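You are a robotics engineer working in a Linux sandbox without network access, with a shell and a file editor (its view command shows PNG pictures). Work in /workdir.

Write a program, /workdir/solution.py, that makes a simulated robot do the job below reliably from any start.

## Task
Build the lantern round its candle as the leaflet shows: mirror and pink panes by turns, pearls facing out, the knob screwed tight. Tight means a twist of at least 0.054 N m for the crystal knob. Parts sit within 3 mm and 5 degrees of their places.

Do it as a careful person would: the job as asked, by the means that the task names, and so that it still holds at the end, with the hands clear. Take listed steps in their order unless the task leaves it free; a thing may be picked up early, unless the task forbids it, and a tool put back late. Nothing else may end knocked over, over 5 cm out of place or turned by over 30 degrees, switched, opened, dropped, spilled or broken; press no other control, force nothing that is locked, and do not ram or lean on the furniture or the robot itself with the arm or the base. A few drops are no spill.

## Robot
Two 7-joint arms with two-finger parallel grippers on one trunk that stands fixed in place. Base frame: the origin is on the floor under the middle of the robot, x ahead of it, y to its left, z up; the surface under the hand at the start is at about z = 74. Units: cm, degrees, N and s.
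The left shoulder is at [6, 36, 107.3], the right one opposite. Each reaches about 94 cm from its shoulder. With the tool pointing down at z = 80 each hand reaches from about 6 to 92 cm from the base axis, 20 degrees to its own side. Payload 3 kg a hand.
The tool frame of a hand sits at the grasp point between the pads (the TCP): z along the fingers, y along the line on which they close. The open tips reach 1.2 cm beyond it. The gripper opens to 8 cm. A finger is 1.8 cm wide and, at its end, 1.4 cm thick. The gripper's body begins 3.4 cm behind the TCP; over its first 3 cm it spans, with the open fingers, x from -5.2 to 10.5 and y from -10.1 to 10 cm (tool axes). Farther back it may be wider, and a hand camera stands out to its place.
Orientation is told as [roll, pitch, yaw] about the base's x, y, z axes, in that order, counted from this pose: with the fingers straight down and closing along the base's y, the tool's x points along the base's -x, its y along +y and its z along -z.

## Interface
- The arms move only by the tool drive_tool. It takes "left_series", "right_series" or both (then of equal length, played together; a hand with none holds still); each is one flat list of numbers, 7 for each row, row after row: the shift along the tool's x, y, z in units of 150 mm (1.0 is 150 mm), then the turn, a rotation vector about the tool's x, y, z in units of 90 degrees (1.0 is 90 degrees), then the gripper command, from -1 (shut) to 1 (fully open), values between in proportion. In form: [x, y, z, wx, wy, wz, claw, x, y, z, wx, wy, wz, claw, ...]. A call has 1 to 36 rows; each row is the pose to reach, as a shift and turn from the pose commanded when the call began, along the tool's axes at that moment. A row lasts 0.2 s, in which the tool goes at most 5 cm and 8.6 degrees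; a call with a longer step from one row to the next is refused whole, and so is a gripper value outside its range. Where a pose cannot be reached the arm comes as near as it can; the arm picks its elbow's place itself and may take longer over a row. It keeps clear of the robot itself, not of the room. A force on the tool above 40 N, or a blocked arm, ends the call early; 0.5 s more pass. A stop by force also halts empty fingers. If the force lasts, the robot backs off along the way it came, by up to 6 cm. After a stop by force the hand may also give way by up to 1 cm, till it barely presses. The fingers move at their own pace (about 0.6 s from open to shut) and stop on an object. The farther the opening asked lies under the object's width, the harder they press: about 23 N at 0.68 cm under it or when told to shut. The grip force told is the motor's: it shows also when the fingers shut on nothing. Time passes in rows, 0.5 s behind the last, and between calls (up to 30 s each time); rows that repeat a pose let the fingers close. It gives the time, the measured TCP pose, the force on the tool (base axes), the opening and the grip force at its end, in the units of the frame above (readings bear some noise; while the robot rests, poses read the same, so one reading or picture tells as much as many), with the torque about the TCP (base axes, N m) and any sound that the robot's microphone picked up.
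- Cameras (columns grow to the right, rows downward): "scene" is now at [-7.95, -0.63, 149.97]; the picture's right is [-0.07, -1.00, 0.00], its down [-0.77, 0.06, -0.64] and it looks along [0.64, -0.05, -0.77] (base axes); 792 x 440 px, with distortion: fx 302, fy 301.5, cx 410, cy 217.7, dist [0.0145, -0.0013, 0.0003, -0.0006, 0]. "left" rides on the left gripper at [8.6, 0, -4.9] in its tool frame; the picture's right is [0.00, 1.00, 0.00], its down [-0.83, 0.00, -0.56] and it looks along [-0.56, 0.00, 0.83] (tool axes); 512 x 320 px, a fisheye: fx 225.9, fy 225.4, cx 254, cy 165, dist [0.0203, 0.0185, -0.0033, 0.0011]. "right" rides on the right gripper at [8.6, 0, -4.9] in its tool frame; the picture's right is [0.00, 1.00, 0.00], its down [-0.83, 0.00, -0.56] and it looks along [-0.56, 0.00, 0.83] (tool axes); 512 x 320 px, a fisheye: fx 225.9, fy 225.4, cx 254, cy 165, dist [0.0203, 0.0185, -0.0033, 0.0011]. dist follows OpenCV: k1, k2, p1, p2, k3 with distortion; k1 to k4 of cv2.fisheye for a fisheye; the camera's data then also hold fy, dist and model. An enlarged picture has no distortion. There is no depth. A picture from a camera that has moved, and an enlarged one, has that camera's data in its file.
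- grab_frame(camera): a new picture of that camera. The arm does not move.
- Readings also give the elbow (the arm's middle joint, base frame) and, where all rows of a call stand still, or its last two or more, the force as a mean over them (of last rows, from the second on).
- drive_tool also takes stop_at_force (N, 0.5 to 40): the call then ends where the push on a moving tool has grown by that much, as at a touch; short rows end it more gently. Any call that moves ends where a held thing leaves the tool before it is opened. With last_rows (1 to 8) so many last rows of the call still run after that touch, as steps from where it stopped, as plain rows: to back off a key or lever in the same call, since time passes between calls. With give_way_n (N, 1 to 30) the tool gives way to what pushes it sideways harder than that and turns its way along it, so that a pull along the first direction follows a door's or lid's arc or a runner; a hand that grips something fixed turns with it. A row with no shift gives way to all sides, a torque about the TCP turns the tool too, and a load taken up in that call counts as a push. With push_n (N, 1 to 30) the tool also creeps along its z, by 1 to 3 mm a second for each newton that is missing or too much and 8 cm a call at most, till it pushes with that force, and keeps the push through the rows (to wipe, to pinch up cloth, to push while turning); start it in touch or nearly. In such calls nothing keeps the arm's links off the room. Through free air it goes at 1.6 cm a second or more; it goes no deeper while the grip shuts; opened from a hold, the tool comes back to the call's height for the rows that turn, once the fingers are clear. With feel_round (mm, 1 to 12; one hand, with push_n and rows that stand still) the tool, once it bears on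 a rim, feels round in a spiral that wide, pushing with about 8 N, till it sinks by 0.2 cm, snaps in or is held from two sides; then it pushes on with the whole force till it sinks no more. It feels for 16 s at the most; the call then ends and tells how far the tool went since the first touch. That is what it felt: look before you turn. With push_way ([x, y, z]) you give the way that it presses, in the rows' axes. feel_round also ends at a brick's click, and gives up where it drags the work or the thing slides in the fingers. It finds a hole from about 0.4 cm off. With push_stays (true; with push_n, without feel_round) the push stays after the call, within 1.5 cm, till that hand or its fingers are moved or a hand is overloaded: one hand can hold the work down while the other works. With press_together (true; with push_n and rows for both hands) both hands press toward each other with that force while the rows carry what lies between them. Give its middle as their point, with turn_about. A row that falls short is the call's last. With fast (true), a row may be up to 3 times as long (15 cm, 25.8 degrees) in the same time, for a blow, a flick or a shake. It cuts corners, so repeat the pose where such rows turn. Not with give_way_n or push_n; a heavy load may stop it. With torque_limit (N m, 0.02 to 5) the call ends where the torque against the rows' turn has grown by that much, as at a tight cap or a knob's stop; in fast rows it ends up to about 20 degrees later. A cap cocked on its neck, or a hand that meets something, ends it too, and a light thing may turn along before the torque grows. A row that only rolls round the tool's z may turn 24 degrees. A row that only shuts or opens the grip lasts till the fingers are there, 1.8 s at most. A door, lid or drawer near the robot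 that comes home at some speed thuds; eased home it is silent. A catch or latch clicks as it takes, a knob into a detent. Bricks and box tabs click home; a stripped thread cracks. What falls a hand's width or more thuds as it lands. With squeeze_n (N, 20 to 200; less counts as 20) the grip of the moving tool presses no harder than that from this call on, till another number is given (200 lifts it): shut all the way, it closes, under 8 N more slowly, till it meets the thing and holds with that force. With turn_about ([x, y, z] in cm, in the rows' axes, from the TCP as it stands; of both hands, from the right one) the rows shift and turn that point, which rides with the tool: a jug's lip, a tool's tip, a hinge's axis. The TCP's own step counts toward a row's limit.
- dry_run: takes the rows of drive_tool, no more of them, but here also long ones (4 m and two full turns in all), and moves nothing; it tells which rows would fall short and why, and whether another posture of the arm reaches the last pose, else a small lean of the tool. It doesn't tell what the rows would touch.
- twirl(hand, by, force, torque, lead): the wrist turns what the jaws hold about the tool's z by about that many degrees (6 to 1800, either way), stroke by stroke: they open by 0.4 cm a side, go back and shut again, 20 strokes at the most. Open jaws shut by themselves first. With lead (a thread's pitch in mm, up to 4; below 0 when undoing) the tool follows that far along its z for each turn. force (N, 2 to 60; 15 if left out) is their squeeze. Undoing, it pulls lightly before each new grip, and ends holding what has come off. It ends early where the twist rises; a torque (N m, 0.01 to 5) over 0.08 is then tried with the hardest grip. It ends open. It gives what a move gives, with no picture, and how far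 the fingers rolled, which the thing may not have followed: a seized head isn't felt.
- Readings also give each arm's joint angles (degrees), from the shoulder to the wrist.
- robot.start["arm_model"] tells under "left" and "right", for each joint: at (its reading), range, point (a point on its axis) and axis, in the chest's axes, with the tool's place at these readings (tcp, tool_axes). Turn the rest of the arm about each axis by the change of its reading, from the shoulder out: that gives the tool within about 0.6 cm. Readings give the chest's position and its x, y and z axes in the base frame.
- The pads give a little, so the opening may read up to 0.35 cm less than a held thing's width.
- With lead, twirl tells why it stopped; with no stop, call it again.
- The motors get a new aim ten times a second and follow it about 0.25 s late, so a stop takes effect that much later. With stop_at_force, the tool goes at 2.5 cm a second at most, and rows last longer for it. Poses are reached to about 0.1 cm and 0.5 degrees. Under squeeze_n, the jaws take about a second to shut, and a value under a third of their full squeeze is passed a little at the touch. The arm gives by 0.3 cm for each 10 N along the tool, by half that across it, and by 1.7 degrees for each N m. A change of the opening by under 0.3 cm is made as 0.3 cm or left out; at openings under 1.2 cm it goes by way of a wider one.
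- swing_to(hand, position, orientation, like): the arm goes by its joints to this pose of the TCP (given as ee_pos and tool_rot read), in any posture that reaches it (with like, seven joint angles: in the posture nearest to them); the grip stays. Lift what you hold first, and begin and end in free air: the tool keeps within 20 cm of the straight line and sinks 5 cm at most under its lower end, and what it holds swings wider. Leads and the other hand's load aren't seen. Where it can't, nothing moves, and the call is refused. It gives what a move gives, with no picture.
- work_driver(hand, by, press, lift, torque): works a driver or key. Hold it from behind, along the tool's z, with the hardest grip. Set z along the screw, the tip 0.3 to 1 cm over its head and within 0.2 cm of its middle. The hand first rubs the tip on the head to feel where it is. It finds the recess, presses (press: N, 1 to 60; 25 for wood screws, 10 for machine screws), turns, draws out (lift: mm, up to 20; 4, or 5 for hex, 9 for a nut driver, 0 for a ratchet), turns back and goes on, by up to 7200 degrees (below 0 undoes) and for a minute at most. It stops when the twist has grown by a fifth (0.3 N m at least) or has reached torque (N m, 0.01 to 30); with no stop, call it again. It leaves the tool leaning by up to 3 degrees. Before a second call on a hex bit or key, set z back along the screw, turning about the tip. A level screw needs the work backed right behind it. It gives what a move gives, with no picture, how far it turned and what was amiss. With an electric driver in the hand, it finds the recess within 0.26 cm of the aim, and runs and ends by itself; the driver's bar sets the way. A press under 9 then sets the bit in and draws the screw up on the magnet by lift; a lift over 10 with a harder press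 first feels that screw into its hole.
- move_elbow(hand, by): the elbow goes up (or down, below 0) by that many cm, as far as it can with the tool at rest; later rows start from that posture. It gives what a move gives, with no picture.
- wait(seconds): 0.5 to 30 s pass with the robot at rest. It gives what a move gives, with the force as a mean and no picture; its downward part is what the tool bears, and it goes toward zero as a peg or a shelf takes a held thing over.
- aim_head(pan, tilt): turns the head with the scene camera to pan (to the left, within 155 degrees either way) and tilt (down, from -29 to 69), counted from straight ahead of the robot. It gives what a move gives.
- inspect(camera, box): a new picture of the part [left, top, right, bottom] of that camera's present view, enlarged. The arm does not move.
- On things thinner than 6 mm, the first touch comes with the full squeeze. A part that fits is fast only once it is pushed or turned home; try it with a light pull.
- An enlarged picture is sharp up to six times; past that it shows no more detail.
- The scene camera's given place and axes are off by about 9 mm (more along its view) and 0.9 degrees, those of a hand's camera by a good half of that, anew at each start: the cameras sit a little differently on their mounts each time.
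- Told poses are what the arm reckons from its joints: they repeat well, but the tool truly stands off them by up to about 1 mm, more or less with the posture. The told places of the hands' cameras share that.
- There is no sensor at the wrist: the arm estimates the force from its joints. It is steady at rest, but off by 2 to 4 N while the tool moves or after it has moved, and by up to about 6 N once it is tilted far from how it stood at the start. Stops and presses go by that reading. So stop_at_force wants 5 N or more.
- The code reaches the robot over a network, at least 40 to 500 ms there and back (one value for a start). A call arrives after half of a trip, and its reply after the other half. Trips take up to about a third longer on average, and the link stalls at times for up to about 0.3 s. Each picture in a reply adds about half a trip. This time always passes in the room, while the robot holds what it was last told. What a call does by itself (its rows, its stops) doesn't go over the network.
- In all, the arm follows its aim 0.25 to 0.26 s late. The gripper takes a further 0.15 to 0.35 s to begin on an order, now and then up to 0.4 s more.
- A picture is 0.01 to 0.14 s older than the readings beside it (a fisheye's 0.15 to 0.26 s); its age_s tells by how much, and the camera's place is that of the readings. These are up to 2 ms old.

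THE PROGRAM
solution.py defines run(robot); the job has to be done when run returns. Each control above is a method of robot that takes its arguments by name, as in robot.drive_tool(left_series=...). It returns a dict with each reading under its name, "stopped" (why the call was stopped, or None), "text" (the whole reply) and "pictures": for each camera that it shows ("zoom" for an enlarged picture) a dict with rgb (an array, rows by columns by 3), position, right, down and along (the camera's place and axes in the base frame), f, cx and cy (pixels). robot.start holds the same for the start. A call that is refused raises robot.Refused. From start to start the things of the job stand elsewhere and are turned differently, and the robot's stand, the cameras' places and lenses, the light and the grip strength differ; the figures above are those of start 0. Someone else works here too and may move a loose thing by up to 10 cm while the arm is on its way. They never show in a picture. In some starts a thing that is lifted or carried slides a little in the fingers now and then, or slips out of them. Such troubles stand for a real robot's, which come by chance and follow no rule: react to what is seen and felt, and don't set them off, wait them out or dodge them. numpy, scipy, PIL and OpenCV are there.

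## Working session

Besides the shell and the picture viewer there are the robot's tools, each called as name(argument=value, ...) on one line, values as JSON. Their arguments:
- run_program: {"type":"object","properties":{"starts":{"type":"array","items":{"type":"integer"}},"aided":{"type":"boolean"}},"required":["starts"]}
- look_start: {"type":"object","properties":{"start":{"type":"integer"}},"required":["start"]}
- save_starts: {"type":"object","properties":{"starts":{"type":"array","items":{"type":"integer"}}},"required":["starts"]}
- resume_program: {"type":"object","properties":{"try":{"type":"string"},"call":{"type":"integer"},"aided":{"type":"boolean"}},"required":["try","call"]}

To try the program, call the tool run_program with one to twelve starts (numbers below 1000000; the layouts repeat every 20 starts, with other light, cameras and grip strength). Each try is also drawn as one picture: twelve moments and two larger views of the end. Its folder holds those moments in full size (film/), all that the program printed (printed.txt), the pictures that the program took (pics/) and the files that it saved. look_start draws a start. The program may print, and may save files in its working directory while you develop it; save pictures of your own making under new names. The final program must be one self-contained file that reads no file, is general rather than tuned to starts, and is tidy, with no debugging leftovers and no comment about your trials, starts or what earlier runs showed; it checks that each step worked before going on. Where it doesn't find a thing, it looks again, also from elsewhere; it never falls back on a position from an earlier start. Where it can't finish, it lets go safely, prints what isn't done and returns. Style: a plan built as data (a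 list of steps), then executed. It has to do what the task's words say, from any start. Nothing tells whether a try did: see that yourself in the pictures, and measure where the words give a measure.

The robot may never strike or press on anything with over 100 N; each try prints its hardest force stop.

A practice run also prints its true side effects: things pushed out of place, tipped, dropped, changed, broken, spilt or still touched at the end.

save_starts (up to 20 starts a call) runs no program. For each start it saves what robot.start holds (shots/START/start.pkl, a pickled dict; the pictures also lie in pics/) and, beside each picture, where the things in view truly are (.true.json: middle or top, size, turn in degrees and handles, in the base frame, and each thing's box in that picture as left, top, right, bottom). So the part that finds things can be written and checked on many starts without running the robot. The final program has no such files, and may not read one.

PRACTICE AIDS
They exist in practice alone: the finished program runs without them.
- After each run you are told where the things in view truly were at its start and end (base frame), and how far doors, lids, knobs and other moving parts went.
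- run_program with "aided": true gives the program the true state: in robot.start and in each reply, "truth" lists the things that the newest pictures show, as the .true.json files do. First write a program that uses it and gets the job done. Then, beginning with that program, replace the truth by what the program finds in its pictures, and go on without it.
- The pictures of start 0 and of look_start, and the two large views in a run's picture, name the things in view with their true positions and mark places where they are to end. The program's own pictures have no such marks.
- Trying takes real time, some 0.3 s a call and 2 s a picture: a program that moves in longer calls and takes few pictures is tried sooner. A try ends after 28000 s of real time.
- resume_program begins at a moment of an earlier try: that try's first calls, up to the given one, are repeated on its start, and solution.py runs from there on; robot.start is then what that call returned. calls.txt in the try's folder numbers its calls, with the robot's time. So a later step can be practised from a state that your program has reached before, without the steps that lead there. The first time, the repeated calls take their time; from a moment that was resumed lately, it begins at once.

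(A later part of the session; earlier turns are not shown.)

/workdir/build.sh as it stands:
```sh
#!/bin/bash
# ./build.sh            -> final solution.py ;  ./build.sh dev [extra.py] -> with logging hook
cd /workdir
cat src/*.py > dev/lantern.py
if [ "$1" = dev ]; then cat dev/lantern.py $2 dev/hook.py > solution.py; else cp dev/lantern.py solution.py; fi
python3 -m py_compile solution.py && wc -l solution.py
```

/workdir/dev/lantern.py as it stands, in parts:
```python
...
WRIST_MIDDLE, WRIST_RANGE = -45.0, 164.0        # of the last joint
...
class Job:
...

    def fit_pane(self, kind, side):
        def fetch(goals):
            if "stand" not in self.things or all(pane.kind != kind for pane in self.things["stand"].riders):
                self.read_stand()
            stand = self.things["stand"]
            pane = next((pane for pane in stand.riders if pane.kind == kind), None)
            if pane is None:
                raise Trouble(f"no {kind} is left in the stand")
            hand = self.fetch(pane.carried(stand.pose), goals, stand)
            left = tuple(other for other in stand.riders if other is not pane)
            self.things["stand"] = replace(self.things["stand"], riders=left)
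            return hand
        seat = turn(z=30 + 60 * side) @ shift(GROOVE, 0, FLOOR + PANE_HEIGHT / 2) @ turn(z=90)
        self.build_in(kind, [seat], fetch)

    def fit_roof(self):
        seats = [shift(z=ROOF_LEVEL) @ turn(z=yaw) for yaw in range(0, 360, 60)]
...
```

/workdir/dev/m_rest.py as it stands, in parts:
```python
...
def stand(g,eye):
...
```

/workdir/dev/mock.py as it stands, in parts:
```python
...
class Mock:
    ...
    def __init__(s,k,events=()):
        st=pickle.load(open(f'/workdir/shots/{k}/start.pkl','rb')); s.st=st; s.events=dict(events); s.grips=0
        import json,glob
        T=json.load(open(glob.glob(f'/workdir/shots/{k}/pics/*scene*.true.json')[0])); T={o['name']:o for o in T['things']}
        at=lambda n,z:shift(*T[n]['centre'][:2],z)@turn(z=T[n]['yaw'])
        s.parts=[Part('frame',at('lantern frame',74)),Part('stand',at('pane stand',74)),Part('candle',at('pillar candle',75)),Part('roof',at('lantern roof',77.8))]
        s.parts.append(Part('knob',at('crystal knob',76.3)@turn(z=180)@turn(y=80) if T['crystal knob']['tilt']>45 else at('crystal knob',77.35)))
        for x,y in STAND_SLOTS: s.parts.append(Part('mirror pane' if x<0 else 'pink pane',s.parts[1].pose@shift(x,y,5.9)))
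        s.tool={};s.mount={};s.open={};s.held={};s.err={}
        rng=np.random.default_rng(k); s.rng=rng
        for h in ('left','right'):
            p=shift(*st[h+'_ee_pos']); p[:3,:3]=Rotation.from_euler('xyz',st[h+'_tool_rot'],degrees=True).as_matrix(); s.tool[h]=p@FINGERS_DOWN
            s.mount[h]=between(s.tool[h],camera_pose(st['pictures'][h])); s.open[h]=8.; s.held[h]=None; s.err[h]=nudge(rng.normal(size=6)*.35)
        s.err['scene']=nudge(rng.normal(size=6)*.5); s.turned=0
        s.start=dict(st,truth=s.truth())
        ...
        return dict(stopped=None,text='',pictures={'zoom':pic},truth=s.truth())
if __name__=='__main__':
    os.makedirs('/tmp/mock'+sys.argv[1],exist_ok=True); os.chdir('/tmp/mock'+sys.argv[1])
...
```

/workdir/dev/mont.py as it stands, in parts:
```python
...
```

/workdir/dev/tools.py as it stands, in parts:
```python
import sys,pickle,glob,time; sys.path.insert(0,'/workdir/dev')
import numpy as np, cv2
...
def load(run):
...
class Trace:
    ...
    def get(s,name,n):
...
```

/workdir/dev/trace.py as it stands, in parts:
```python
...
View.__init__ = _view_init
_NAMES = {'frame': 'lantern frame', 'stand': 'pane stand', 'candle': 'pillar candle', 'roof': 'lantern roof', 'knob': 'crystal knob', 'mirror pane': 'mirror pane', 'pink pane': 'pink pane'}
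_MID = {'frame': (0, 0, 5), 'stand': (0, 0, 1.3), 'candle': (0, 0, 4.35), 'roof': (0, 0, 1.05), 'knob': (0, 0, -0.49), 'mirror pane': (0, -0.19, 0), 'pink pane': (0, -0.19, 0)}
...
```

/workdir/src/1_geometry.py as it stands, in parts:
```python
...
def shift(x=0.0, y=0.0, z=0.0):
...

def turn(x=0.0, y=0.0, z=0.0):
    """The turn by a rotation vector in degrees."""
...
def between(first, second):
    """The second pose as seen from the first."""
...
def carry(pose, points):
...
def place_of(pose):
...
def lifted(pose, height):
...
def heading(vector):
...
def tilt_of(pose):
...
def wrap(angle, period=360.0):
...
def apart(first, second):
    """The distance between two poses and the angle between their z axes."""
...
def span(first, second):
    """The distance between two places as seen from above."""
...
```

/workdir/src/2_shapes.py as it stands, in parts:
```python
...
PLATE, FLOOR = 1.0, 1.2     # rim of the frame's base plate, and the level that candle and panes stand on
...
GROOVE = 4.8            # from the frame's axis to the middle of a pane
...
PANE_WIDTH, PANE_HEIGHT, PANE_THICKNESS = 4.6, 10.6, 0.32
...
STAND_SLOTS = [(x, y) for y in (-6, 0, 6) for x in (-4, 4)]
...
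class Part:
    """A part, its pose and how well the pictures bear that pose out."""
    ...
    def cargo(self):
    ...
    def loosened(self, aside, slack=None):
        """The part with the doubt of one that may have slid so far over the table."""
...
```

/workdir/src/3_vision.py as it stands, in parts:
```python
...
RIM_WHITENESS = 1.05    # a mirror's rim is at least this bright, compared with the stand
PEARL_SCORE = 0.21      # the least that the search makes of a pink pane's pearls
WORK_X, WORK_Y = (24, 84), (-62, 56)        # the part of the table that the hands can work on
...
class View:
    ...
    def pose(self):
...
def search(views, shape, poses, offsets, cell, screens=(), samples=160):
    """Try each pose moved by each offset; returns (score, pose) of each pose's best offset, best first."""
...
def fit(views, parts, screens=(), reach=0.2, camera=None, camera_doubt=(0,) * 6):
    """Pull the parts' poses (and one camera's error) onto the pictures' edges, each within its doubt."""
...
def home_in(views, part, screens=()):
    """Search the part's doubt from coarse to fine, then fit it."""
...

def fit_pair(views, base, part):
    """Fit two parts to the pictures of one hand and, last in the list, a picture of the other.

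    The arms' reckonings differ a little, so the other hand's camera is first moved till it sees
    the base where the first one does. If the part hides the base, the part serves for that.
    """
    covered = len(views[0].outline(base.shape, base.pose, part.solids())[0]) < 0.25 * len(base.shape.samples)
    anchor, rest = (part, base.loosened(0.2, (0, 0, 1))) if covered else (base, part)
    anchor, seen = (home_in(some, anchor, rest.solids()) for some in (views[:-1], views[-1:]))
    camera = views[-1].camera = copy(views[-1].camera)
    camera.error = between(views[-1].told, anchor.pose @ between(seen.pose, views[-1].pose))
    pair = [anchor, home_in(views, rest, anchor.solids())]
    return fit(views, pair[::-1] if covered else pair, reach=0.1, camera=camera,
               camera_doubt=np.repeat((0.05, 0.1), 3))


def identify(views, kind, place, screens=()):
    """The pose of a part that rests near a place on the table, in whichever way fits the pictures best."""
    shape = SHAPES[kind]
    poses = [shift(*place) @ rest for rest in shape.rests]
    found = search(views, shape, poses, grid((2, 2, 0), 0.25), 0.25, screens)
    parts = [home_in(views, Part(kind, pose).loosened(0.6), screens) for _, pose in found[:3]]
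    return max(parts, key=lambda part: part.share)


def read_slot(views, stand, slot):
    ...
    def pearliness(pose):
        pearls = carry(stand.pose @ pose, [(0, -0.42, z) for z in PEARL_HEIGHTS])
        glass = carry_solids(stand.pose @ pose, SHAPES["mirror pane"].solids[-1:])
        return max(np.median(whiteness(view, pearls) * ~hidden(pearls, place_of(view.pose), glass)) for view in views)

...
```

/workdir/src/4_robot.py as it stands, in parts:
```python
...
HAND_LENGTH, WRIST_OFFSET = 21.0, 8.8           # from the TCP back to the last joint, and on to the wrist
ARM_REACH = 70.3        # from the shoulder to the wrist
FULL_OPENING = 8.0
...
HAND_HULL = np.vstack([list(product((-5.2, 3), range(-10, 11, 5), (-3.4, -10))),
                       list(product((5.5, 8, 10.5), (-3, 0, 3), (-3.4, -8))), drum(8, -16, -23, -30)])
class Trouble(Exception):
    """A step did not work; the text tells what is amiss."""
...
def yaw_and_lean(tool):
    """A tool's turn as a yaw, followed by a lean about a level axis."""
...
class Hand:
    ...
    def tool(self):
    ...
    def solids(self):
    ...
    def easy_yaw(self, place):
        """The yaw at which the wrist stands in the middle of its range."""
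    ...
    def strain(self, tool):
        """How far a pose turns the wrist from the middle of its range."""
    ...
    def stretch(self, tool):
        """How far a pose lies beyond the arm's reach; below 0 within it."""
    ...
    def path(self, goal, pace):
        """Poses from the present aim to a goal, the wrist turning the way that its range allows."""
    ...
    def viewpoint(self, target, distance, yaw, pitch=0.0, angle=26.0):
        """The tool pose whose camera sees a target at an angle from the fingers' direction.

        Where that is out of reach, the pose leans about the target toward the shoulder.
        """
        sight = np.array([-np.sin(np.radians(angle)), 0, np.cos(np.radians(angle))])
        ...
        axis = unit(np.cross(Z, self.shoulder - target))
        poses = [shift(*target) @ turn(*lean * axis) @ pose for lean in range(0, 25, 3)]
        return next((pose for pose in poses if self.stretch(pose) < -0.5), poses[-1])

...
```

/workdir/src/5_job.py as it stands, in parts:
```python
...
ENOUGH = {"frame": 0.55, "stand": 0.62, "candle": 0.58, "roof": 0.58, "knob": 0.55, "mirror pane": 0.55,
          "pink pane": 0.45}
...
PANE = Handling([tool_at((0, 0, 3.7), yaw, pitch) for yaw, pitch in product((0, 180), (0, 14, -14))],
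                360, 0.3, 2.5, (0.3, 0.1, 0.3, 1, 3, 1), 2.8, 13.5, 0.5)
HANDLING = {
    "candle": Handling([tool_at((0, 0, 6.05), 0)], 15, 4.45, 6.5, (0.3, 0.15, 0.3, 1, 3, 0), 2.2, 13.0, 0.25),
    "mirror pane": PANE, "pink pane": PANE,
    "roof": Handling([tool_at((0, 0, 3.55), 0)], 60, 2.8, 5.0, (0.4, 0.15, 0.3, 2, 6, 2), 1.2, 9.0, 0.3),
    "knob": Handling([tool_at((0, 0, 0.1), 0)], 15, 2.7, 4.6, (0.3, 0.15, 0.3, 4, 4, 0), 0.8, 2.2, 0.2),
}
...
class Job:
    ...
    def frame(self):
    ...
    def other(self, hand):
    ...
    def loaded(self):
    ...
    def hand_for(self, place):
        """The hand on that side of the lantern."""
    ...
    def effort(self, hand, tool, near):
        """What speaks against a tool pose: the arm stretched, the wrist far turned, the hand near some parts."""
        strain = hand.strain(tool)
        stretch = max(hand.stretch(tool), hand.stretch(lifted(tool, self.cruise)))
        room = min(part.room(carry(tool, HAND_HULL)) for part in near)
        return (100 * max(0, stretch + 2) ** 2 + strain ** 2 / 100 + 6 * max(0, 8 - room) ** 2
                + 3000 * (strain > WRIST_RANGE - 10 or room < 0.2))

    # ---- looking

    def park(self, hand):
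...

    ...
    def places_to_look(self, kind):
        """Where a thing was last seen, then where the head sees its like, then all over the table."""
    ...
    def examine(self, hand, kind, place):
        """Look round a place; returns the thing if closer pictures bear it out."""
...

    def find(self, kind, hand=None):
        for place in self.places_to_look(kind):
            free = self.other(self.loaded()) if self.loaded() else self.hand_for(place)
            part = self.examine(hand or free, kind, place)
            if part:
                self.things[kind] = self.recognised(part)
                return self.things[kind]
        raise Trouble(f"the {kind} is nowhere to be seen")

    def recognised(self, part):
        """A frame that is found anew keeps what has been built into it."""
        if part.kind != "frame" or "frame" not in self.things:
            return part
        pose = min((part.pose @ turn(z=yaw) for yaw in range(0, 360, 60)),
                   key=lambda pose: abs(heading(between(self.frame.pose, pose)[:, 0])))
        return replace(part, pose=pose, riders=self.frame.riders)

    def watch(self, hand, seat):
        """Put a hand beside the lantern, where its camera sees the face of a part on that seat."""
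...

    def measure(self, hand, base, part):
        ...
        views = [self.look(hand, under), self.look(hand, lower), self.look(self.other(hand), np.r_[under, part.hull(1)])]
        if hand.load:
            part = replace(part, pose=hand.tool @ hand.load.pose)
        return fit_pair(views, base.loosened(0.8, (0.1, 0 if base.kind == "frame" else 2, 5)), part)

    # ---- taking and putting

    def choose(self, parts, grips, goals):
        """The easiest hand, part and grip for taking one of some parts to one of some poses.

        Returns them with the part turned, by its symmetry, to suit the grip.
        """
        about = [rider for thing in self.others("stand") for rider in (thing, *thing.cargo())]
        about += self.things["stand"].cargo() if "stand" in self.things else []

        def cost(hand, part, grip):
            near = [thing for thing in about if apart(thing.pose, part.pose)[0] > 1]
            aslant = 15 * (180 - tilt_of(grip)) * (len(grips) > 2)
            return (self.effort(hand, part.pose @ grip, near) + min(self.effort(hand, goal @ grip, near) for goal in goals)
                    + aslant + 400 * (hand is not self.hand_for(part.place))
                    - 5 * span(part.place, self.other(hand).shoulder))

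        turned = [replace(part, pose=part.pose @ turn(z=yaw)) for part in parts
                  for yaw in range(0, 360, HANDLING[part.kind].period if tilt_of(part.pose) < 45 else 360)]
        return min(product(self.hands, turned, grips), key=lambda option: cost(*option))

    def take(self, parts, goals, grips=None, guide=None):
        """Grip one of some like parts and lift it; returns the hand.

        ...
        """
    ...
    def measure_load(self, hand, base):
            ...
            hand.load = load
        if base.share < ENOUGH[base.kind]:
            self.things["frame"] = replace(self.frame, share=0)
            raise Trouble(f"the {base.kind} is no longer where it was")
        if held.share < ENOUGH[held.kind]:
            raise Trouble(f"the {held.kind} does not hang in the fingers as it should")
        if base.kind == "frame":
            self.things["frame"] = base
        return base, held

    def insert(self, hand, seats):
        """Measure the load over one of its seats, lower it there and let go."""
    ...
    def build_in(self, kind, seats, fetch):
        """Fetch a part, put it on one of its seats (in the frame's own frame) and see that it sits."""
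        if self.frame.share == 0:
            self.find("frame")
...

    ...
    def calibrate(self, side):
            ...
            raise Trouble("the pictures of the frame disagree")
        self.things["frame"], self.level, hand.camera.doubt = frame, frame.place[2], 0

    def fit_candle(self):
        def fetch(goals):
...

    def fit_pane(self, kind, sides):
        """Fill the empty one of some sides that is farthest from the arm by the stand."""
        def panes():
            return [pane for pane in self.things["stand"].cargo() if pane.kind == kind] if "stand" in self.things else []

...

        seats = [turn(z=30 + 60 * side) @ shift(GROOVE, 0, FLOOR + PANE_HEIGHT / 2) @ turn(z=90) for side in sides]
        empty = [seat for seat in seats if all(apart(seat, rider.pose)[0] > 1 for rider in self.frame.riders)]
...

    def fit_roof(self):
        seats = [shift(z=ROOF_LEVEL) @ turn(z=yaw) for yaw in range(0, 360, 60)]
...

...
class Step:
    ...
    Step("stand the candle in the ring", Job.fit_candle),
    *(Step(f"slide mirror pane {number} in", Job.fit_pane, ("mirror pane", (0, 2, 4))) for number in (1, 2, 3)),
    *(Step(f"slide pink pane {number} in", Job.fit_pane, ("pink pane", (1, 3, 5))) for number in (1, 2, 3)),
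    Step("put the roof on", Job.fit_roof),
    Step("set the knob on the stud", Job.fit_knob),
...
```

```bash
cd /workdir && cat > dev/ed.py <<'E'
def sub(path, old, new, count=1):
    s=open(path).read(); assert s.count(old)>=1,(path,old[:60]); open(path,'w').write(s.replace(old,new,count))
def cut(path, a, b, new):
    s=open(path).read(); i=s.index(a); j=s.index(b,i) if b else len(s); open(path,'w').write(s[:i]+new+s[j:])
G,S,V,R,J=['/workdir/src/'+n for n in ('1_geometry.py','2_shapes.py','3_vision.py','4_robot.py','5_job.py')]
E
python3 - <<'E'
import sys; sys.path.insert(0,'dev')
from ed import *
cut(V,'def fit_pair(','def identify','''def fit_pair(views, anchor, part):
    """Fit two parts to the pictures of one hand and, last in the list, a picture of the other.

    The arms' reckonings differ a little, so the other hand's camera is first moved till it sees
    the anchor where the first one does.
    """
    anchor, seen = (home_in(some, anchor, part.solids()) for some in (views[:-1], views[-1:]))
    camera = views[-1].camera = copy(views[-1].camera)
    camera.error = between(views[-1].told, anchor.pose @ between(seen.pose, views[-1].pose))
    part = home_in(views, part, anchor.solids())
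    return fit(views, [anchor, part], reach=0.1, camera=camera, camera_doubt=np.repeat((0.05, 0.1), 3))


''')
sub(J,'''        if hand.load:
            part = replace(part, pose=hand.tool @ hand.load.pose)
''','''        if hand.load:
            part = replace(part, pose=hand.tool @ hand.load.pose)
        elif part.kind == "roof":       # once it is on, it hides most of the frame
            return fit_pair(views, part, base.loosened(0.2, (0, 0, 1)))[::-1]
''')
sub(J,'''        if base.share < ENOUGH[base.kind]:
            self.things["frame"] = replace(self.frame, share=0)
            raise''','''        if base.kind == "frame":
            self.things["frame"] = base
        if base.share < ENOUGH[base.kind]:
            raise''')
sub(J,'''as it should")
        if base.kind == "frame":
            self.things["frame"] = base
        return base, held''','''as it should")
        return base, held''')
sub(J,'if self.frame.share == 0:','if self.frame.share < ENOUGH["frame"]:')
cut(J,'    def choose(self','    def take(self','''    def choose(self, parts, grips, goals):
        """The easiest hand, part and grip for taking one of some parts to one of some poses.

        The part comes back turned, by its symmetry, to suit the grip.
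        """
        about = [replace(part, riders=()) for thing in self.things.values() for part in (thing, *thing.cargo())]

        def cost(hand, part, grip):
            near = [other for other in about if apart(other.pose, part.pose)[0] > 1]
            ends = self.effort(hand, part.pose @ grip, near) + min(self.effort(hand, goal @ grip, near) for goal in goals)
            lean, crossed = 180 - tilt_of(part.pose @ grip), hand is not self.hand_for(part.place)
            return ends + 15 * lean + 400 * crossed - 5 * span(part.place, self.other(hand).shoulder)

        turned = [replace(part, pose=part.pose @ turn(z=yaw)) for part in parts
                  for yaw in range(0, 360, HANDLING[part.kind].period if tilt_of(part.pose) < 45 else 360)]
        return min(product(self.hands, turned, grips), key=lambda option: cost(*option))

''')
cut(J,'    def find(self','    def watch(self','''    def find(self, kind, hand=None):
        for place in self.places_to_look(kind):
            free = self.other(self.loaded()) if self.loaded() else self.hand_for(place)
            part = self.examine(hand or free, kind, place)
            if part:
                self.things[kind] = part
                return part
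        raise Trouble(f"the {kind} is nowhere to be seen")

    def number_sides(self, yaw, riders=()):
        """Turn the frame's own axes by whole sides, till x points as near to a heading as can be."""
        sides = round(wrap(yaw - heading(self.frame.pose[:, 0])) / 60)
        self.things["frame"] = replace(self.frame, pose=self.frame.pose @ turn(z=60 * sides), riders=riders)

''')
sub(J,'''        if self.frame.share < ENOUGH["frame"]:
            self.find("frame")
''','''        last = self.frame
        if last.share < ENOUGH["frame"]:
            self.find("frame")
            self.number_sides(heading(last.pose[:, 0]), last.riders)
''')
sub(J,'''frame, frame.place[2], 0
''','''frame, frame.place[2], 0
        self.number_sides(heading(frame.place - self.hand_for(self.leads["stand"]).shoulder) - 30)
''')
cut(J,'    def fit_pane(self','        def panes','''    def fit_pane(self, kind, side):
''')
cut(J,'        seats = [turn(z=30 + 60 * side)','    def fit_roof','''        seat = turn(z=30 + 60 * side) @ shift(GROOVE, 0, FLOOR + PANE_HEIGHT / 2) @ turn(z=90)
        self.build_in(kind, [seat], fetch)

''')
cut(J,'    *(Step(f"slide mirror','    Step("put the roof','''    # Side 0 is the farthest from the arm by the stand. The far sides come first, while there is a choice of panes.
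    *(Step(f"slide a mirror pane into side {side}", Job.fit_pane, ("mirror pane", side)) for side in (1, 5, 3)),
    *(Step(f"slide a pink pane into side {side}", Job.fit_pane, ("pink pane", side)) for side in (0, 2, 4)),
''')
E
./build.sh dev dev/trace.py
cat > dev/plan.py <<'E'
"""planning only: which hand/pane/grip per side on each layout"""
import sys,json,glob,pickle; sys.path.insert(0,'/workdir/dev')
from tools import *
class Rb:
    def __init__(s,k): s.start=pickle.load(open(f'/workdir/shots/{k}/start.pkl','rb'))
def plan(k,order,dx=0,dy=0,dyaw=0):
    T=json.load(open(glob.glob(f'/workdir/shots/{k}/pics/*scene*.true.json')[0]))['things']; D={o['name']:o for o in T}
    at=lambda n,z:shift(dx,dy)@shift(*D[n]['centre'][:2],z)@turn(z=D[n]['yaw']+dyaw)
    job=Job(Rb(k)); S=at('pane stand',74)@turn(z=-dyaw)
    job.things={'frame':Part('frame',at('lantern frame',74),riders=(Part('candle',shift(z=1.2)),)),'stand':Part('stand',S,riders=tuple(Part('mirror pane' if x<0 else 'pink pane',shift(x,y,5.9)) for x,y in STAND_SLOTS))}
    job.number_sides(heading(job.frame.place-job.hands[0].shoulder)-30,job.frame.riders); out=[]; worst=-99
    for kind,side in order:
        seat=turn(z=30+60*side)@shift(GROOVE,0,6.5)@turn(z=90); goal=job.frame.pose@seat
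        hand,part,grip=job.choose([p for p in job.things['stand'].cargo() if p.kind==kind],PANE.grips,[goal])
        st=[hand.stretch(lifted(p@grip,98)) for p in (part.pose,goal)]; worst=max(worst,*st)
        sr=max(hand.strain(p@grip) for p in (part.pose,goal))
        near=[replace(p,riders=()) for t in job.things.values() for p in (t,*t.cargo()) if apart(p.pose,part.pose)[0]>1]
        room=min(p.room(carry(q@grip,HAND_HULL)) for p in near for q in (part.pose,goal))
        out.append(f'{hand.side[0]}{180-tilt_of(grip):.0f} {max(st):.1f} s{sr:.0f}'+(f' room {room:.1f}' if room<1 else ''))
        s=job.things['stand']; job.things['stand']=replace(s,riders=tuple(r for r in s.riders if apart(s.pose@r.pose,part.pose)[0]>1))
        job.things['frame']=replace(job.frame,riders=(*job.frame.riders,Part(kind,seat)))
    return worst,out
A=[('mirror pane',s) for s in (1,5,3)]+[('pink pane',s) for s in (0,2,4)]
B=[('mirror pane',s) for s in (0,2,4)]+[('pink pane',s) for s in (1,5,3)]
if __name__=='__main__':
    for k in range(20):
        w,o=plan(k,A); print(k,f'{w:.1f} (B {plan(k,B)[0]:.1f})',' | '.join(o))
    for k in (14,16,11,13):
        print(k,[(round(plan(k,A,0,0,y)[0],1),round(plan(k,B,0,0,y)[0],1)) for y in range(0,60,10)])
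E
python3 dev/plan.py
```

```text
1462 solution.py
0 -4.6 (B -4.6) l0 -6.1 s133 | l0 -7.6 s68 | l0 -13.9 s57 | l0 -4.6 s125 | l0 -10.7 s120 | l0 -12.3 s35
1 -6.0 (B -6.0) l0 -8.7 s145 | l0 -7.6 s86 | l0 -15.3 s36 | l0 -6.0 s142 | l0 -13.4 s100 | l0 -12.2 s27
2 -10.5 (B -10.5) l0 -12.5 s157 | l0 -13.0 s76 | l0 -19.9 s49 | l0 -10.5 s132 | l0 -17.2 s112 | l0 -17.7 s16
3 -10.6 (B -3.2) l0 -13.3 s150 | l0 -12.3 s85 | l0 -19.9 s37 | l0 -10.6 s142 | l0 -18.0 s102 | l0 -16.9 s26
4 -18.0 (B -18.0) l0 -19.1 s164 | l0 -21.1 s65 | l0 -27.0 s61 | l0 -18.0 s121 | l0 -23.5 s125 | l0 -25.7 s4
5 -4.6 (B -2.2) r0 -4.6 s140 | l0 -9.7 s82 | l0 -17.0 s42 | l0 -7.7 s138 | l0 -14.8 s105 | l0 -14.3 s22
6 -5.6 (B -5.6) l0 -6.3 s132 | l0 -9.2 s58 | l0 -14.4 s68 | l0 -5.6 s115 | l0 -10.6 s130 | l0 -13.7 s39
7 -16.0 (B -16.0) l0 -18.5 s126 | l0 -17.9 s83 | l0 -25.3 s57 | l0 -16.0 s137 | l0 -23.1 s105 | l0 -22.5 s43
8 -4.9 (B -4.9) l0 -7.0 s147 | l0 -7.3 s77 | l0 -14.3 s47 | l0 -4.9 s133 | l0 -11.7 s111 | l0 -12.0 s22
9 -11.5 (B -11.5) l0 -11.5 s149 | l0 -15.4 s50 | l0 -19.6 s77 | l0 -11.5 s107 | l0 -15.4 s139 | l0 -19.6 s18
10 -11.4 (B -11.4) l0 -13.9 s146 | l0 -13.4 s82 | l0 -20.8 s41 | l0 -11.4 s138 | l0 -18.6 s105 | l0 -18.1 s23
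11 -1.4 (B -1.4) l0 -5.0 s148 | l0 -2.2 s98 | l0 -10.3 s23 | l0 -1.4 s155 | l0 -9.5 s87 | l0 -6.5 s40
12 -2.4 (B -2.4) r0 -8.8 s131 | l0 -3.7 s92 | l0 -11.6 s30 | l0 -2.4 s148 | l0 -10.2 s94 | l0 -8.2 s33
13 -2.2 (B -2.2) l0 -4.7 s147 | l0 -4.1 s82 | l0 -11.6 s40 | l0 -2.2 s139 | l0 -9.5 s104 | l0 -8.8 s23
14 1.3 (B 1.3) l0 -0.6 s144 | l14 -1.4 s95 | l0 -6.2 s33 | l14 1.3 s152 room 0.6 | l0 -5.1 s90 | l0 -2.5 s37
15 -14.1 (B -14.1) l0 -17.2 s123 | l0 -15.3 s92 | l0 -23.2 s60 | l0 -14.1 s132 | l0 -21.8 s94 | l0 -19.7 s49
16 2.3 (B 1.9) l0 2.3 s141 | l14 -5.0 s62 | l0 -5.8 s63 | l14 1.9 s119 room 0.4 | l0 -2.2 s125 | l0 -4.6 s29
17 -10.3 (B -10.3) l0 -13.4 s135 | l0 -11.4 s93 | l0 -19.3 s45 | l0 -10.3 s143 | l0 -18.0 s94 | l0 -15.9 s35
18 -5.7 (B -5.7) l0 -8.7 s139 | l0 -7.0 s90 | l0 -14.9 s40 | l0 -5.7 s147 | l0 -13.4 s96 | l0 -11.6 s32
19 -7.7 (B 0.4) l0 -10.4 s149 | l0 -9.4 s86 | l0 -17.0 s37 | l0 -7.7 s142 | l0 -15.1 s101 | l0 -14.0 s26
14 [(np.float64(1.3), np.float64(1.3)), (np.float64(0.2), np.float64(2.5)), (np.float64(2.1), np.float64(0.9)), (np.float64(2.0), np.float64(2.0)), (np.float64(3.0), np.float64(3.0)), (np.float64(2.4), np.float64(2.4))]
16 [(np.float64(2.3), np.float64(1.9)), (np.float64(2.9), np.float64(2.9)), (np.float64(3.5), np.float64(3.5)), (np.float64(2.3), np.float64(2.3)), (np.float64(1.2), np.float64(3.1)), (np.float64(2.8), np.float64(0.8))]
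11 [(np.float64(-1.4), np.float64(-1.4)), (np.float64(-1.7), np.float64(-1.7)), (np.float64(-1.4), np.float64(-1.4)), (np.float64(-1.2), np.float64(-1.2)), (np.float64(-1.2), np.float64(-1.2)), (np.float64(-1.2), np.float64(-1.2))]
13 [(np.float64(-2.2), np.float64(-2.2)), (np.float64(-2.3), np.float64(-2.3)), (np.float64(-2.6), np.float64(-2.6)), (np.float64(-2.6), np.float64(-2.6)), (np.float64(-2.4), np.float64(-2.4)), (np.float64(-2.2), np.float64(-2.2))]
```

```bash
cd /workdir && python3 - <<'E'
import sys; sys.path.insert(0,'dev')
from ed import *
cut(J,'        return (100 * max(0, stretch + 2)','    # ---- looking','''        return (100 * max(0, stretch + 1.5) ** 3 + strain ** 2 / 100 + 2 * max(0, strain - WRIST_RANGE + 14) ** 2
                + 6 * max(0, 8 - room) ** 2 + 5000 * (room < 0.2))

''')
E
./build.sh dev dev/trace.py; python3 dev/plan.py | sed 's/np.float64//g'
```

```text
1462 solution.py
0 -4.6 (B -4.6) l0 -6.1 s133 | l0 -7.6 s68 | l0 -13.9 s57 | l0 -4.6 s125 | l0 -10.7 s120 | l0 -12.3 s35
1 -6.0 (B -6.0) l0 -8.7 s145 | l0 -7.6 s86 | l0 -15.3 s36 | l0 -6.0 s142 | l0 -13.4 s100 | l0 -12.2 s27
2 -10.5 (B -10.5) l0 -12.5 s157 | l0 -13.0 s76 | l0 -19.9 s49 | l0 -10.5 s132 | l0 -17.2 s112 | l0 -17.7 s16
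3 -10.6 (B -10.6) l0 -13.3 s150 | l0 -12.3 s85 | l0 -19.9 s37 | l0 -10.6 s142 | l0 -18.0 s102 | l0 -16.9 s26
4 -18.0 (B -18.0) l0 -19.1 s164 | l0 -21.1 s65 | l0 -27.0 s61 | l0 -18.0 s121 | l0 -23.5 s125 | l0 -25.7 s4
5 -7.7 (B -2.2) l0 -10.1 s165 | l0 -9.7 s82 | l0 -17.0 s42 | l0 -7.7 s138 | l0 -14.8 s105 | l0 -14.3 s22
6 -5.6 (B -5.6) l0 -6.3 s132 | l0 -9.2 s58 | l0 -14.4 s68 | l0 -5.6 s115 | l0 -10.6 s130 | l0 -13.7 s39
7 -16.0 (B -16.0) l0 -18.5 s126 | l0 -17.9 s83 | l0 -25.3 s57 | l0 -16.0 s137 | l0 -23.1 s105 | l0 -22.5 s43
8 -4.9 (B -4.9) l0 -7.0 s147 | l0 -7.3 s77 | l0 -14.3 s47 | l0 -4.9 s133 | l0 -11.7 s111 | l0 -12.0 s22
9 -11.5 (B -11.5) l0 -11.5 s149 | l0 -15.4 s50 | l0 -19.6 s77 | l0 -11.5 s107 | l0 -15.4 s139 | l0 -19.6 s18
10 -11.4 (B -11.4) l0 -13.9 s146 | l0 -13.4 s82 | l0 -20.8 s41 | l0 -11.4 s138 | l0 -18.6 s105 | l0 -18.1 s23
11 -1.4 (B -1.4) l0 -5.0 s148 | l0 -2.2 s98 | l0 -10.3 s23 | l0 -1.4 s155 | l0 -9.5 s87 | l0 -6.5 s40
12 -2.4 (B -2.4) l0 -5.6 s155 | l0 -3.7 s92 | l0 -11.6 s30 | l0 -2.4 s148 | l0 -10.2 s94 | l0 -8.2 s33
13 -2.2 (B -2.2) l0 -4.7 s147 | l0 -4.1 s82 | l0 -11.6 s40 | l0 -2.2 s139 | l0 -9.5 s104 | l0 -8.8 s23
14 -0.6 (B -0.6) l0 -0.6 s144 | l14 -1.4 s95 | l0 -6.2 s33 | r0 -1.0 s174 | l0 -5.1 s90 | l0 -2.5 s37
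15 -14.1 (B -14.1) l0 -17.2 s123 | l0 -15.3 s92 | l0 -23.2 s60 | l0 -14.1 s132 | l0 -21.8 s94 | l0 -19.7 s49
16 -1.1 (B 1.3) l14 -1.1 s176 room 0.4 | l14 -5.0 s62 | l0 -5.8 s63 | r0 -1.3 s155 | l0 -2.2 s125 | l0 -4.6 s29
17 -10.3 (B -10.3) l0 -13.4 s135 | l0 -11.4 s93 | l0 -19.3 s45 | l0 -10.3 s143 | l0 -18.0 s94 | l0 -15.9 s35
18 -5.7 (B -5.7) l0 -8.7 s139 | l0 -7.0 s90 | l0 -14.9 s40 | l0 -5.7 s147 | l0 -13.4 s96 | l0 -11.6 s32
19 -7.7 (B -7.7) l0 -10.4 s149 | l0 -9.4 s86 | l0 -17.0 s37 | l0 -7.7 s142 | l0 -15.1 s101 | l0 -14.0 s26
14 [((-0.6), (-0.6)), ((0.2), (0.2)), ((-0.9), (0.9)), ((0.8), (0.8)), ((-1.0), (-3.2)), ((0.2), (-2.6))]
16 [((-1.1), (1.3)), ((-1.3), (1.3)), ((-0.9), (1.3)), ((-0.3), (1.3)), ((-0.3), (1.2)), ((0.1), (0.8))]
11 [((-1.4), (-1.4)), ((-1.7), (-1.7)), ((-1.4), (-1.4)), ((-1.2), (-1.2)), ((-1.2), (-1.2)), ((-1.2), (-1.2))]
13 [((-2.2), (-2.2)), ((-2.3), (-2.3)), ((-2.6), (-2.6)), ((-2.6), (-2.6)), ((-2.4), (-2.4)), ((-2.2), (-2.2))]
```

```bash
cd /workdir && cat > /tmp/a9.py <<'E'
import sys; sys.path.insert(0,'/workdir/dev')
from tools import *
import re
rows=[]
for d in sorted(glob.glob('runs/01[23]_*')):
    try: start,log=pickle.load(open(d+'/log.pkl','rb'))
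    except Exception as e: continue
    class L: readings=start
    hs={s:Hand(L,s) for s in ('left','right')}
    for n,(name,kw,r) in enumerate(log):
        if name!='drive_tool': continue
        L.readings=r
        for s,h in hs.items():
            if f'{s}_series' in kw:
                t=r.get('text','')
                m=re.search(r'out of reach[^\n]*',t)
                q=r[s+'_joint angles']; sg=h.sign*wrap(yaw_and_lean(h.tool)[0]-h.easy_yaw(place_of(h.tool)))
                if m or abs(sg)>140 or h.stretch(h.tool)>-1: rows.append(f"{d[5:]} {n+1} {s[0]} stretch {h.stretch(h.tool):.1f} strain {sg:.0f} q4 {q[3]} q7 {q[6]} lean {180-tilt_of(h.tool):.0f} z {h.tool[2,3]:.0f} "+(m.group(0)[-62:] if m else ''))
print(len(rows)); print('\n'.join([r for r in rows if 'short' in r][:40])); print('\n'.join([r for r in rows if 'short' not in r][::6][:40]))
E
python3 /tmp/a9.py
```

```text
130
013_start33 24 r stretch 1.7 strain 0 q4 32.1 q7 -41.6 lean 12 z 100 (row 5: the arm is stretched; short by 2.2 cm and 6.0 degrees)
013_start34 46 l stretch 1.7 strain 0 q4 26.4 q7 -39.4 lean 12 z 100 (row 5: the arm is stretched; short by 2.4 cm and 6.0 degrees)
013_start34 184 l stretch 1.7 strain 92 q4 28.8 q7 48.1 lean 0 z 100 row 14: the arm is stretched; short by 1.0 cm and 2.0 degrees)
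013_start34 201 l stretch 1.6 strain 95 q4 30.7 q7 50.4 lean 0 z 99 (row 1: the arm is stretched; short by 1.2 cm and 0.0 degrees)
013_start34 275 l stretch 1.7 strain 142 q4 25.3 q7 91.3 lean 0 z 100 row 20: the arm is stretched; short by 0.4 cm and 2.0 degrees)
013_start34 280 l stretch 1.6 strain 150 q4 30.2 q7 99.8 lean 0 z 100 row 18: the arm is stretched; short by 1.8 cm and 2.0 degrees)
013_start34 284 l stretch 1.6 strain 149 q4 29.0 q7 99.6 lean 0 z 100 row 18: the arm is stretched; short by 1.9 cm and 2.0 degrees)
013_start34 289 l stretch 1.7 strain 150 q4 28.1 q7 101.4 lean 0 z 100 row 18: the arm is stretched; short by 1.9 cm and 2.0 degrees)
013_start34 294 l stretch 1.7 strain 150 q4 25.7 q7 100.2 lean 0 z 100 row 18: the arm is stretched; short by 1.7 cm and 2.0 degrees)
013_start35 36 l stretch 1.7 strain 71 q4 24.2 q7 27.3 lean 0 z 106 row 10: the arm is stretched; short by 0.7 cm and 0.0 degrees)
013_start35 41 l stretch 1.7 strain 70 q4 25.4 q7 26.0 lean 0 z 106 row 10: the arm is stretched; short by 0.6 cm and 0.0 degrees)
013_start35 46 l stretch 1.7 strain 70 q4 26.7 q7 25.7 lean 0 z 106 row 11: the arm is stretched; short by 3.9 cm and 2.0 degrees)
013_start36 25 r stretch 1.7 strain 1 q4 28.1 q7 -39.7 lean 16 z 100 (row 5: the arm is stretched; short by 0.6 cm and 2.0 degrees)
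013_start36 49 l stretch 1.7 strain -0 q4 28.5 q7 -40.5 lean 9 z 100 (row 4: the arm is stretched; short by 0.3 cm and 1.0 degrees)
013_start36 190 l stretch 1.6 strain 110 q4 31.6 q7 64.2 lean 0 z 100 row 18: the arm is stretched; short by 2.2 cm and 8.0 degrees)
013_start36 194 l stretch 1.7 strain 117 q4 28.5 q7 71.4 lean 0 z 100 row 17: the arm is stretched; short by 2.2 cm and 1.0 degrees)
013_start36 198 l stretch 1.7 strain 117 q4 28.1 q7 71.0 lean 0 z 100 row 17: the arm is stretched; short by 2.2 cm and 1.0 degrees)
013_start36 202 l stretch 1.7 strain 117 q4 29.1 q7 71.3 lean 0 z 100 row 17: the arm is stretched; short by 2.3 cm and 1.0 degrees)
013_start36 207 l stretch 1.7 strain 117 q4 29.7 q7 70.9 lean 0 z 100 row 17: the arm is stretched; short by 2.2 cm and 1.0 degrees)
013_start37 11 r stretch 1.7 strain 73 q4 27.8 q7 29.7 lean 0 z 105 (row 7: the arm is stretched; short by 1.0 cm and 0.0 degrees)
013_start37 16 r stretch 1.7 strain 73 q4 24.7 q7 29.9 lean 0 z 105 (row 7: the arm is stretched; short by 0.6 cm and 0.0 degrees)
013_start37 21 r stretch 1.7 strain 73 q4 28.9 q7 29.0 lean 0 z 105 (row 7: the arm is stretched; short by 1.0 cm and 0.0 degrees)
013_start39 25 r stretch 1.8 strain 1 q4 28.6 q7 -40.7 lean 17 z 101 (row 5: the arm is stretched; short by 0.5 cm and 1.0 degrees)
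013_start39 342 r stretch 1.7 strain 72 q4 30.8 q7 27.9 lean 0 z 102 row 10: the arm is stretched; short by 0.9 cm and 0.0 degrees)
013_start39 346 r stretch 1.7 strain 64 q4 28.9 q7 20.0 lean 0 z 102 (row 2: the arm is stretched; short by 0.9 cm and 7.0 degrees)
013_start39 362 r stretch 1.7 strain 45 q4 26.4 q7 0.0 lean 0 z 103 (row 4: the arm is stretched; short by 0.5 cm and 4.0 degrees)
013_start39 374 r stretch 1.7 strain 70 q4 27.8 q7 24.8 lean 0 z 102 row 17: the arm is stretched; short by 1.6 cm and 1.0 degrees)
013_start39 377 r stretch 1.8 strain 62 q4 26.4 q7 16.8 lean 0 z 102 (row 2: the arm is stretched; short by 0.8 cm and 8.0 degrees)
013_start39 389 r stretch 1.7 strain 71 q4 22.7 q7 25.4 lean 0 z 103 row 16: the arm is stretched; short by 1.1 cm and 1.0 degrees)
013_start39 393 r stretch 1.7 strain 62 q4 25.7 q7 17.1 lean 0 z 103 (row 2: the arm is stretched; short by 0.9 cm and 8.0 degrees)
013_start39 397 r stretch 1.7 strain 72 q4 26.1 q7 27.1 lean 0 z 102 (row 9: the arm is stretched; short by 0.4 cm and 0.0 degrees)
013_start39 401 r stretch 1.7 strain 68 q4 23.8 q7 22.9 lean 0 z 102 (row 1: the arm is stretched; short by 0.6 cm and 4.0 degrees)
013_start40 11 r stretch 1.7 strain 73 q4 26.1 q7 30.0 lean 0 z 106 (row 7: the arm is stretched; short by 2.3 cm and 0.0 degrees)
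013_start40 16 r stretch 1.6 strain 73 q4 21.0 q7 29.1 lean 0 z 105 (row 7: the arm is stretched; short by 1.4 cm and 0.0 degrees)
013_start40 21 r stretch 1.7 strain 73 q4 31.5 q7 29.5 lean 0 z 105 (row 7: the arm is stretched; short by 3.0 cm and 0.0 degrees)
012_start21 17 l stretch -32.8 strain 148 q4 144.7 q7 98.7 lean 0 z 98 
012_start21 83 l stretch -6.2 strain 142 q4 80.9 q7 101.6 lean 0 z 98 
012_start22 39 r stretch -27.3 strain -164 q4 134.1 q7 -198.6 lean 22 z 98 
012_start23 28 l stretch -26.4 strain 153 q4 132.4 q7 107.5 lean 0 z 98 
012_start23 58 l stretch -10.7 strain 141 q4 95.4 q7 96.7 lean 0 z 98 
012_start24 40 l stretch -29.3 strain 164 q4 138.2 q7 118.9 lean 0 z 98 
012_start25 66 l stretch -11.2 strain -150 q4 96.2 q7 -184.1 lean 0 z 98 
012_start25 72 l stretch -10.2 strain -165 q4 93.0 q7 -197.4 lean 0 z 98 
012_start30 82 l stretch -18.7 strain 154 q4 115.6 q7 102.9 lean 0 z 98 
013_start33 125 l stretch -17.8 strain 147 q4 113.5 q7 104.5 lean 0 z 84 
013_start34 120 l stretch -14.1 strain 144 q4 104.1 q7 102.5 lean 0 z 84 
013_start34 130 l stretch -0.9 strain 30 q4 56.7 q7 -7.0 lean 0 z 98 
013_start34 194 l stretch 0.9 strain 95 q4 43.5 q7 51.7 lean 0 z 88 
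013_start39 122 l stretch -19.6 strain 149 q4 117.6 q7 110.2 lean 0 z 87 
013_start39 275 l stretch -7.9 strain 142 q4 87.0 q7 99.7 lean 0 z 98 
013_start39 290 l stretch -7.3 strain 142 q4 85.0 q7 99.5 lean 1 z 100 
```

```bash
cd /workdir && python3 - <<'E'
import sys; sys.path.insert(0,'dev')
from ed import *
sub(R,'ARM_REACH = 70.3        # from the shoulder to the wrist','ARM_REACH = 72.0        # from the shoulder to the wrist')
sub(R,'self.stretch(pose) < -0.5','self.stretch(pose) < -2')
cut(J,'        strain = hand.strain(tool)\n        stretch','    # ---- looking','''        strain = hand.strain(tool)
        stretch = max(hand.stretch(tool), hand.stretch(lifted(tool, self.cruise)))
        allowed = WRIST_RANGE - 6 + min(10, -stretch / 2)       # a bent arm can help by swinging its elbow
        room = min(part.room(carry(tool, HAND_HULL)) for part in near)
        return (100 * max(0, stretch + 3) ** 2 + strain ** 2 / 100 + 30 * max(0, strain - allowed) ** 2
                + 6 * max(0, 8 - room) ** 2 + 5000 * (room < 0.2 or stretch > -0.3))

''')
sub('dev/plan.py',"{max(st):.1f} s{sr:.0f}'","{st[0]:.1f}/{st[1]:.1f} s{sr[0]:.0f}/{sr[1]:.0f}'")
sub('dev/plan.py',"sr=max(hand.strain(p@grip) for p in (part.pose,goal))","sr=[hand.strain(p@grip) for p in (part.pose,goal)]")
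cut('dev/plan.py',"    for k in range(20):",None,'''    for k in (2,4,5,11,12,13,14,16):
        for o in (A,B): w,o=plan(k,o); print(k,f'{w:.1f}',' | '.join(o[:2]+o[3:5]))
    for k in (14,16):
        for y in range(10,60,10): w,o=plan(k,A,0,0,y); print(k,y,f'{w:.1f}',' | '.join(o[:2]+o[3:5]))
''')
E
./build.sh dev dev/trace.py; python3 dev/plan.py
```

```text
1463 solution.py
2 -12.2 l0 -28.9/-14.2 s157/8 | l0 -34.1/-14.7 s20/76 | l0 -25.5/-12.2 s15/132 | l0 -30.4/-18.9 s12/112
2 -12.2 l0 -28.9/-12.2 s23/132 | l0 -34.1/-18.9 s20/112 | l0 -25.5/-14.2 s165/8 | l0 -30.4/-14.7 s12/76
4 -19.7 l0 -31.2/-20.8 s164/3 | l0 -36.1/-22.8 s12/65 | l0 -27.0/-19.7 s8/121 | l0 -31.5/-25.2 s4/125
4 -19.7 l0 -31.2/-19.7 s16/121 | l0 -36.1/-25.2 s12/125 | l0 -27.0/-20.8 s172/3 | l0 -31.5/-22.8 s4/65
5 -9.4 l0 -24.4/-11.8 s10/165 | l0 -29.0/-11.4 s6/82 | l0 -19.6/-9.4 s4/138 | l0 -23.9/-16.5 s0/105
5 -9.4 l0 -24.4/-9.4 s10/138 | l0 -29.0/-16.5 s6/105 | l0 -19.6/-11.8 s4/165 | l0 -23.9/-11.4 s0/82
11 -3.1 l0 -22.0/-6.7 s17/148 | l0 -27.1/-3.9 s14/98 | l0 -18.0/-3.1 s10/155 | l0 -22.7/-11.2 s7/87
11 -3.1 l0 -22.0/-3.1 s17/155 | l0 -27.1/-11.2 s14/87 | l0 -18.0/-6.7 s10/148 | l0 -22.7/-3.9 s7/98
12 -4.1 l0 -26.0/-7.3 s20/155 | l0 -31.2/-5.4 s17/92 | l0 -22.3/-4.1 s13/148 | l0 -27.1/-11.9 s9/94
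12 -4.1 l0 -26.0/-4.1 s20/148 | l0 -31.2/-11.9 s17/94 | l0 -22.3/-7.3 s13/155 | l0 -27.1/-5.4 s9/92
13 -3.9 l0 -18.3/-6.4 s147/16 | l0 -24.0/-5.8 s32/82 | l0 -16.2/-3.9 s26/139 | l0 -21.8/-11.2 s24/104
13 -3.9 l0 -18.3/-3.9 s33/139 | l0 -24.0/-11.2 s32/104 | l0 -16.2/-6.4 s154/16 | l0 -21.8/-5.8 s24/82
14 -0.4 l0 -14.5/-2.3 s144/30 | l14 -21.1/-3.1 s35/95 | l14 -11.1/-0.4 s29/152 room 0.6 | l0 -18.3/-6.8 s27/90
14 -0.4 l14 -13.5/-0.4 s36/152 room 0.4 | l0 -20.2/-6.8 s35/90 | l0 -12.7/-2.3 s29/150 | l14 -19.9/-3.1 s27/95 room 0.4
16 -0.4 r0 -0.4/-0.9 s10/148 | l0 -15.8/-1.7 s39/62 | r0 -3.0/-4.0 s3/155 | l0 -14.5/-3.9 s32/125
16 -0.4 r0 -0.4/-4.0 s10/155 | l0 -15.8/-3.9 s39/125 | l14 -18.8/-2.8 s149/4 room 0.4 | l0 -14.5/-1.7 s32/62
14 10 -1.5 l0 -14.5/-3.1 s36/141 | l14 -21.1/-1.9 s35/105 | l14 -11.1/-1.5 s151/19 room 0.4 | l0 -18.3/-7.4 s27/79
14 20 -0.9 r0 -0.9/-7.8 s6/155 | l0 -14.5/-2.6 s36/57 | r0 -2.7/-11.3 s1/147 | l0 -12.7/-3.9 s29/131
14 30 -0.9 r0 -0.9/-7.5 s6/146 | l0 -14.5/-1.8 s36/66 | r0 -2.7/-10.5 s1/157 | l0 -12.7/-4.7 s29/120
14 40 -0.8 l0 -14.5/-0.8 s144/10 | l14 -21.1/-5.5 s35/76 | r14 -2.8/-14.2 s2/167 room 0.6 | l0 -12.7/-5.5 s29/110
14 50 -1.5 l0 -14.5/-1.5 s144/20 | l14 -21.1/-4.3 s35/86 | r14 -2.8/-13.1 s2/176 room 0.6 | l0 -12.7/-6.2 s29/100
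16 10 -0.4 r0 -0.4/-0.7 s10/138 | l14 -16.3/-5.6 s39/71 | r14 -2.4/-7.8 s7/165 room 0.6 | l0 -14.5/-4.7 s32/115
16 20 -0.7 l0 -15.8/-0.7 s141/15 | l14 -22.1/-4.4 s39/81 | r0 -6.8/-2.6 s173/6 | l0 -14.5/-5.4 s32/105
16 30 -1.4 l0 -15.8/-1.4 s141/25 | l14 -22.1/-3.2 s39/91 | r0 -6.8/-2.0 s173/4 | l0 -14.5/-6.1 s32/94
16 40 -0.5 l0 -15.8/-2.2 s141/35 | l14 -22.1/-2.0 s39/100 | l14 -13.2/-0.5 s32/157 room 0.6 | l0 -20.2/-6.7 s31/84
16 50 -0.4 r0 -0.4/-1.1 s10/157 | l0 -15.8/-2.5 s39/52 | r0 -3.0/-4.8 s3/145 | l0 -14.5/-3.1 s32/135
```

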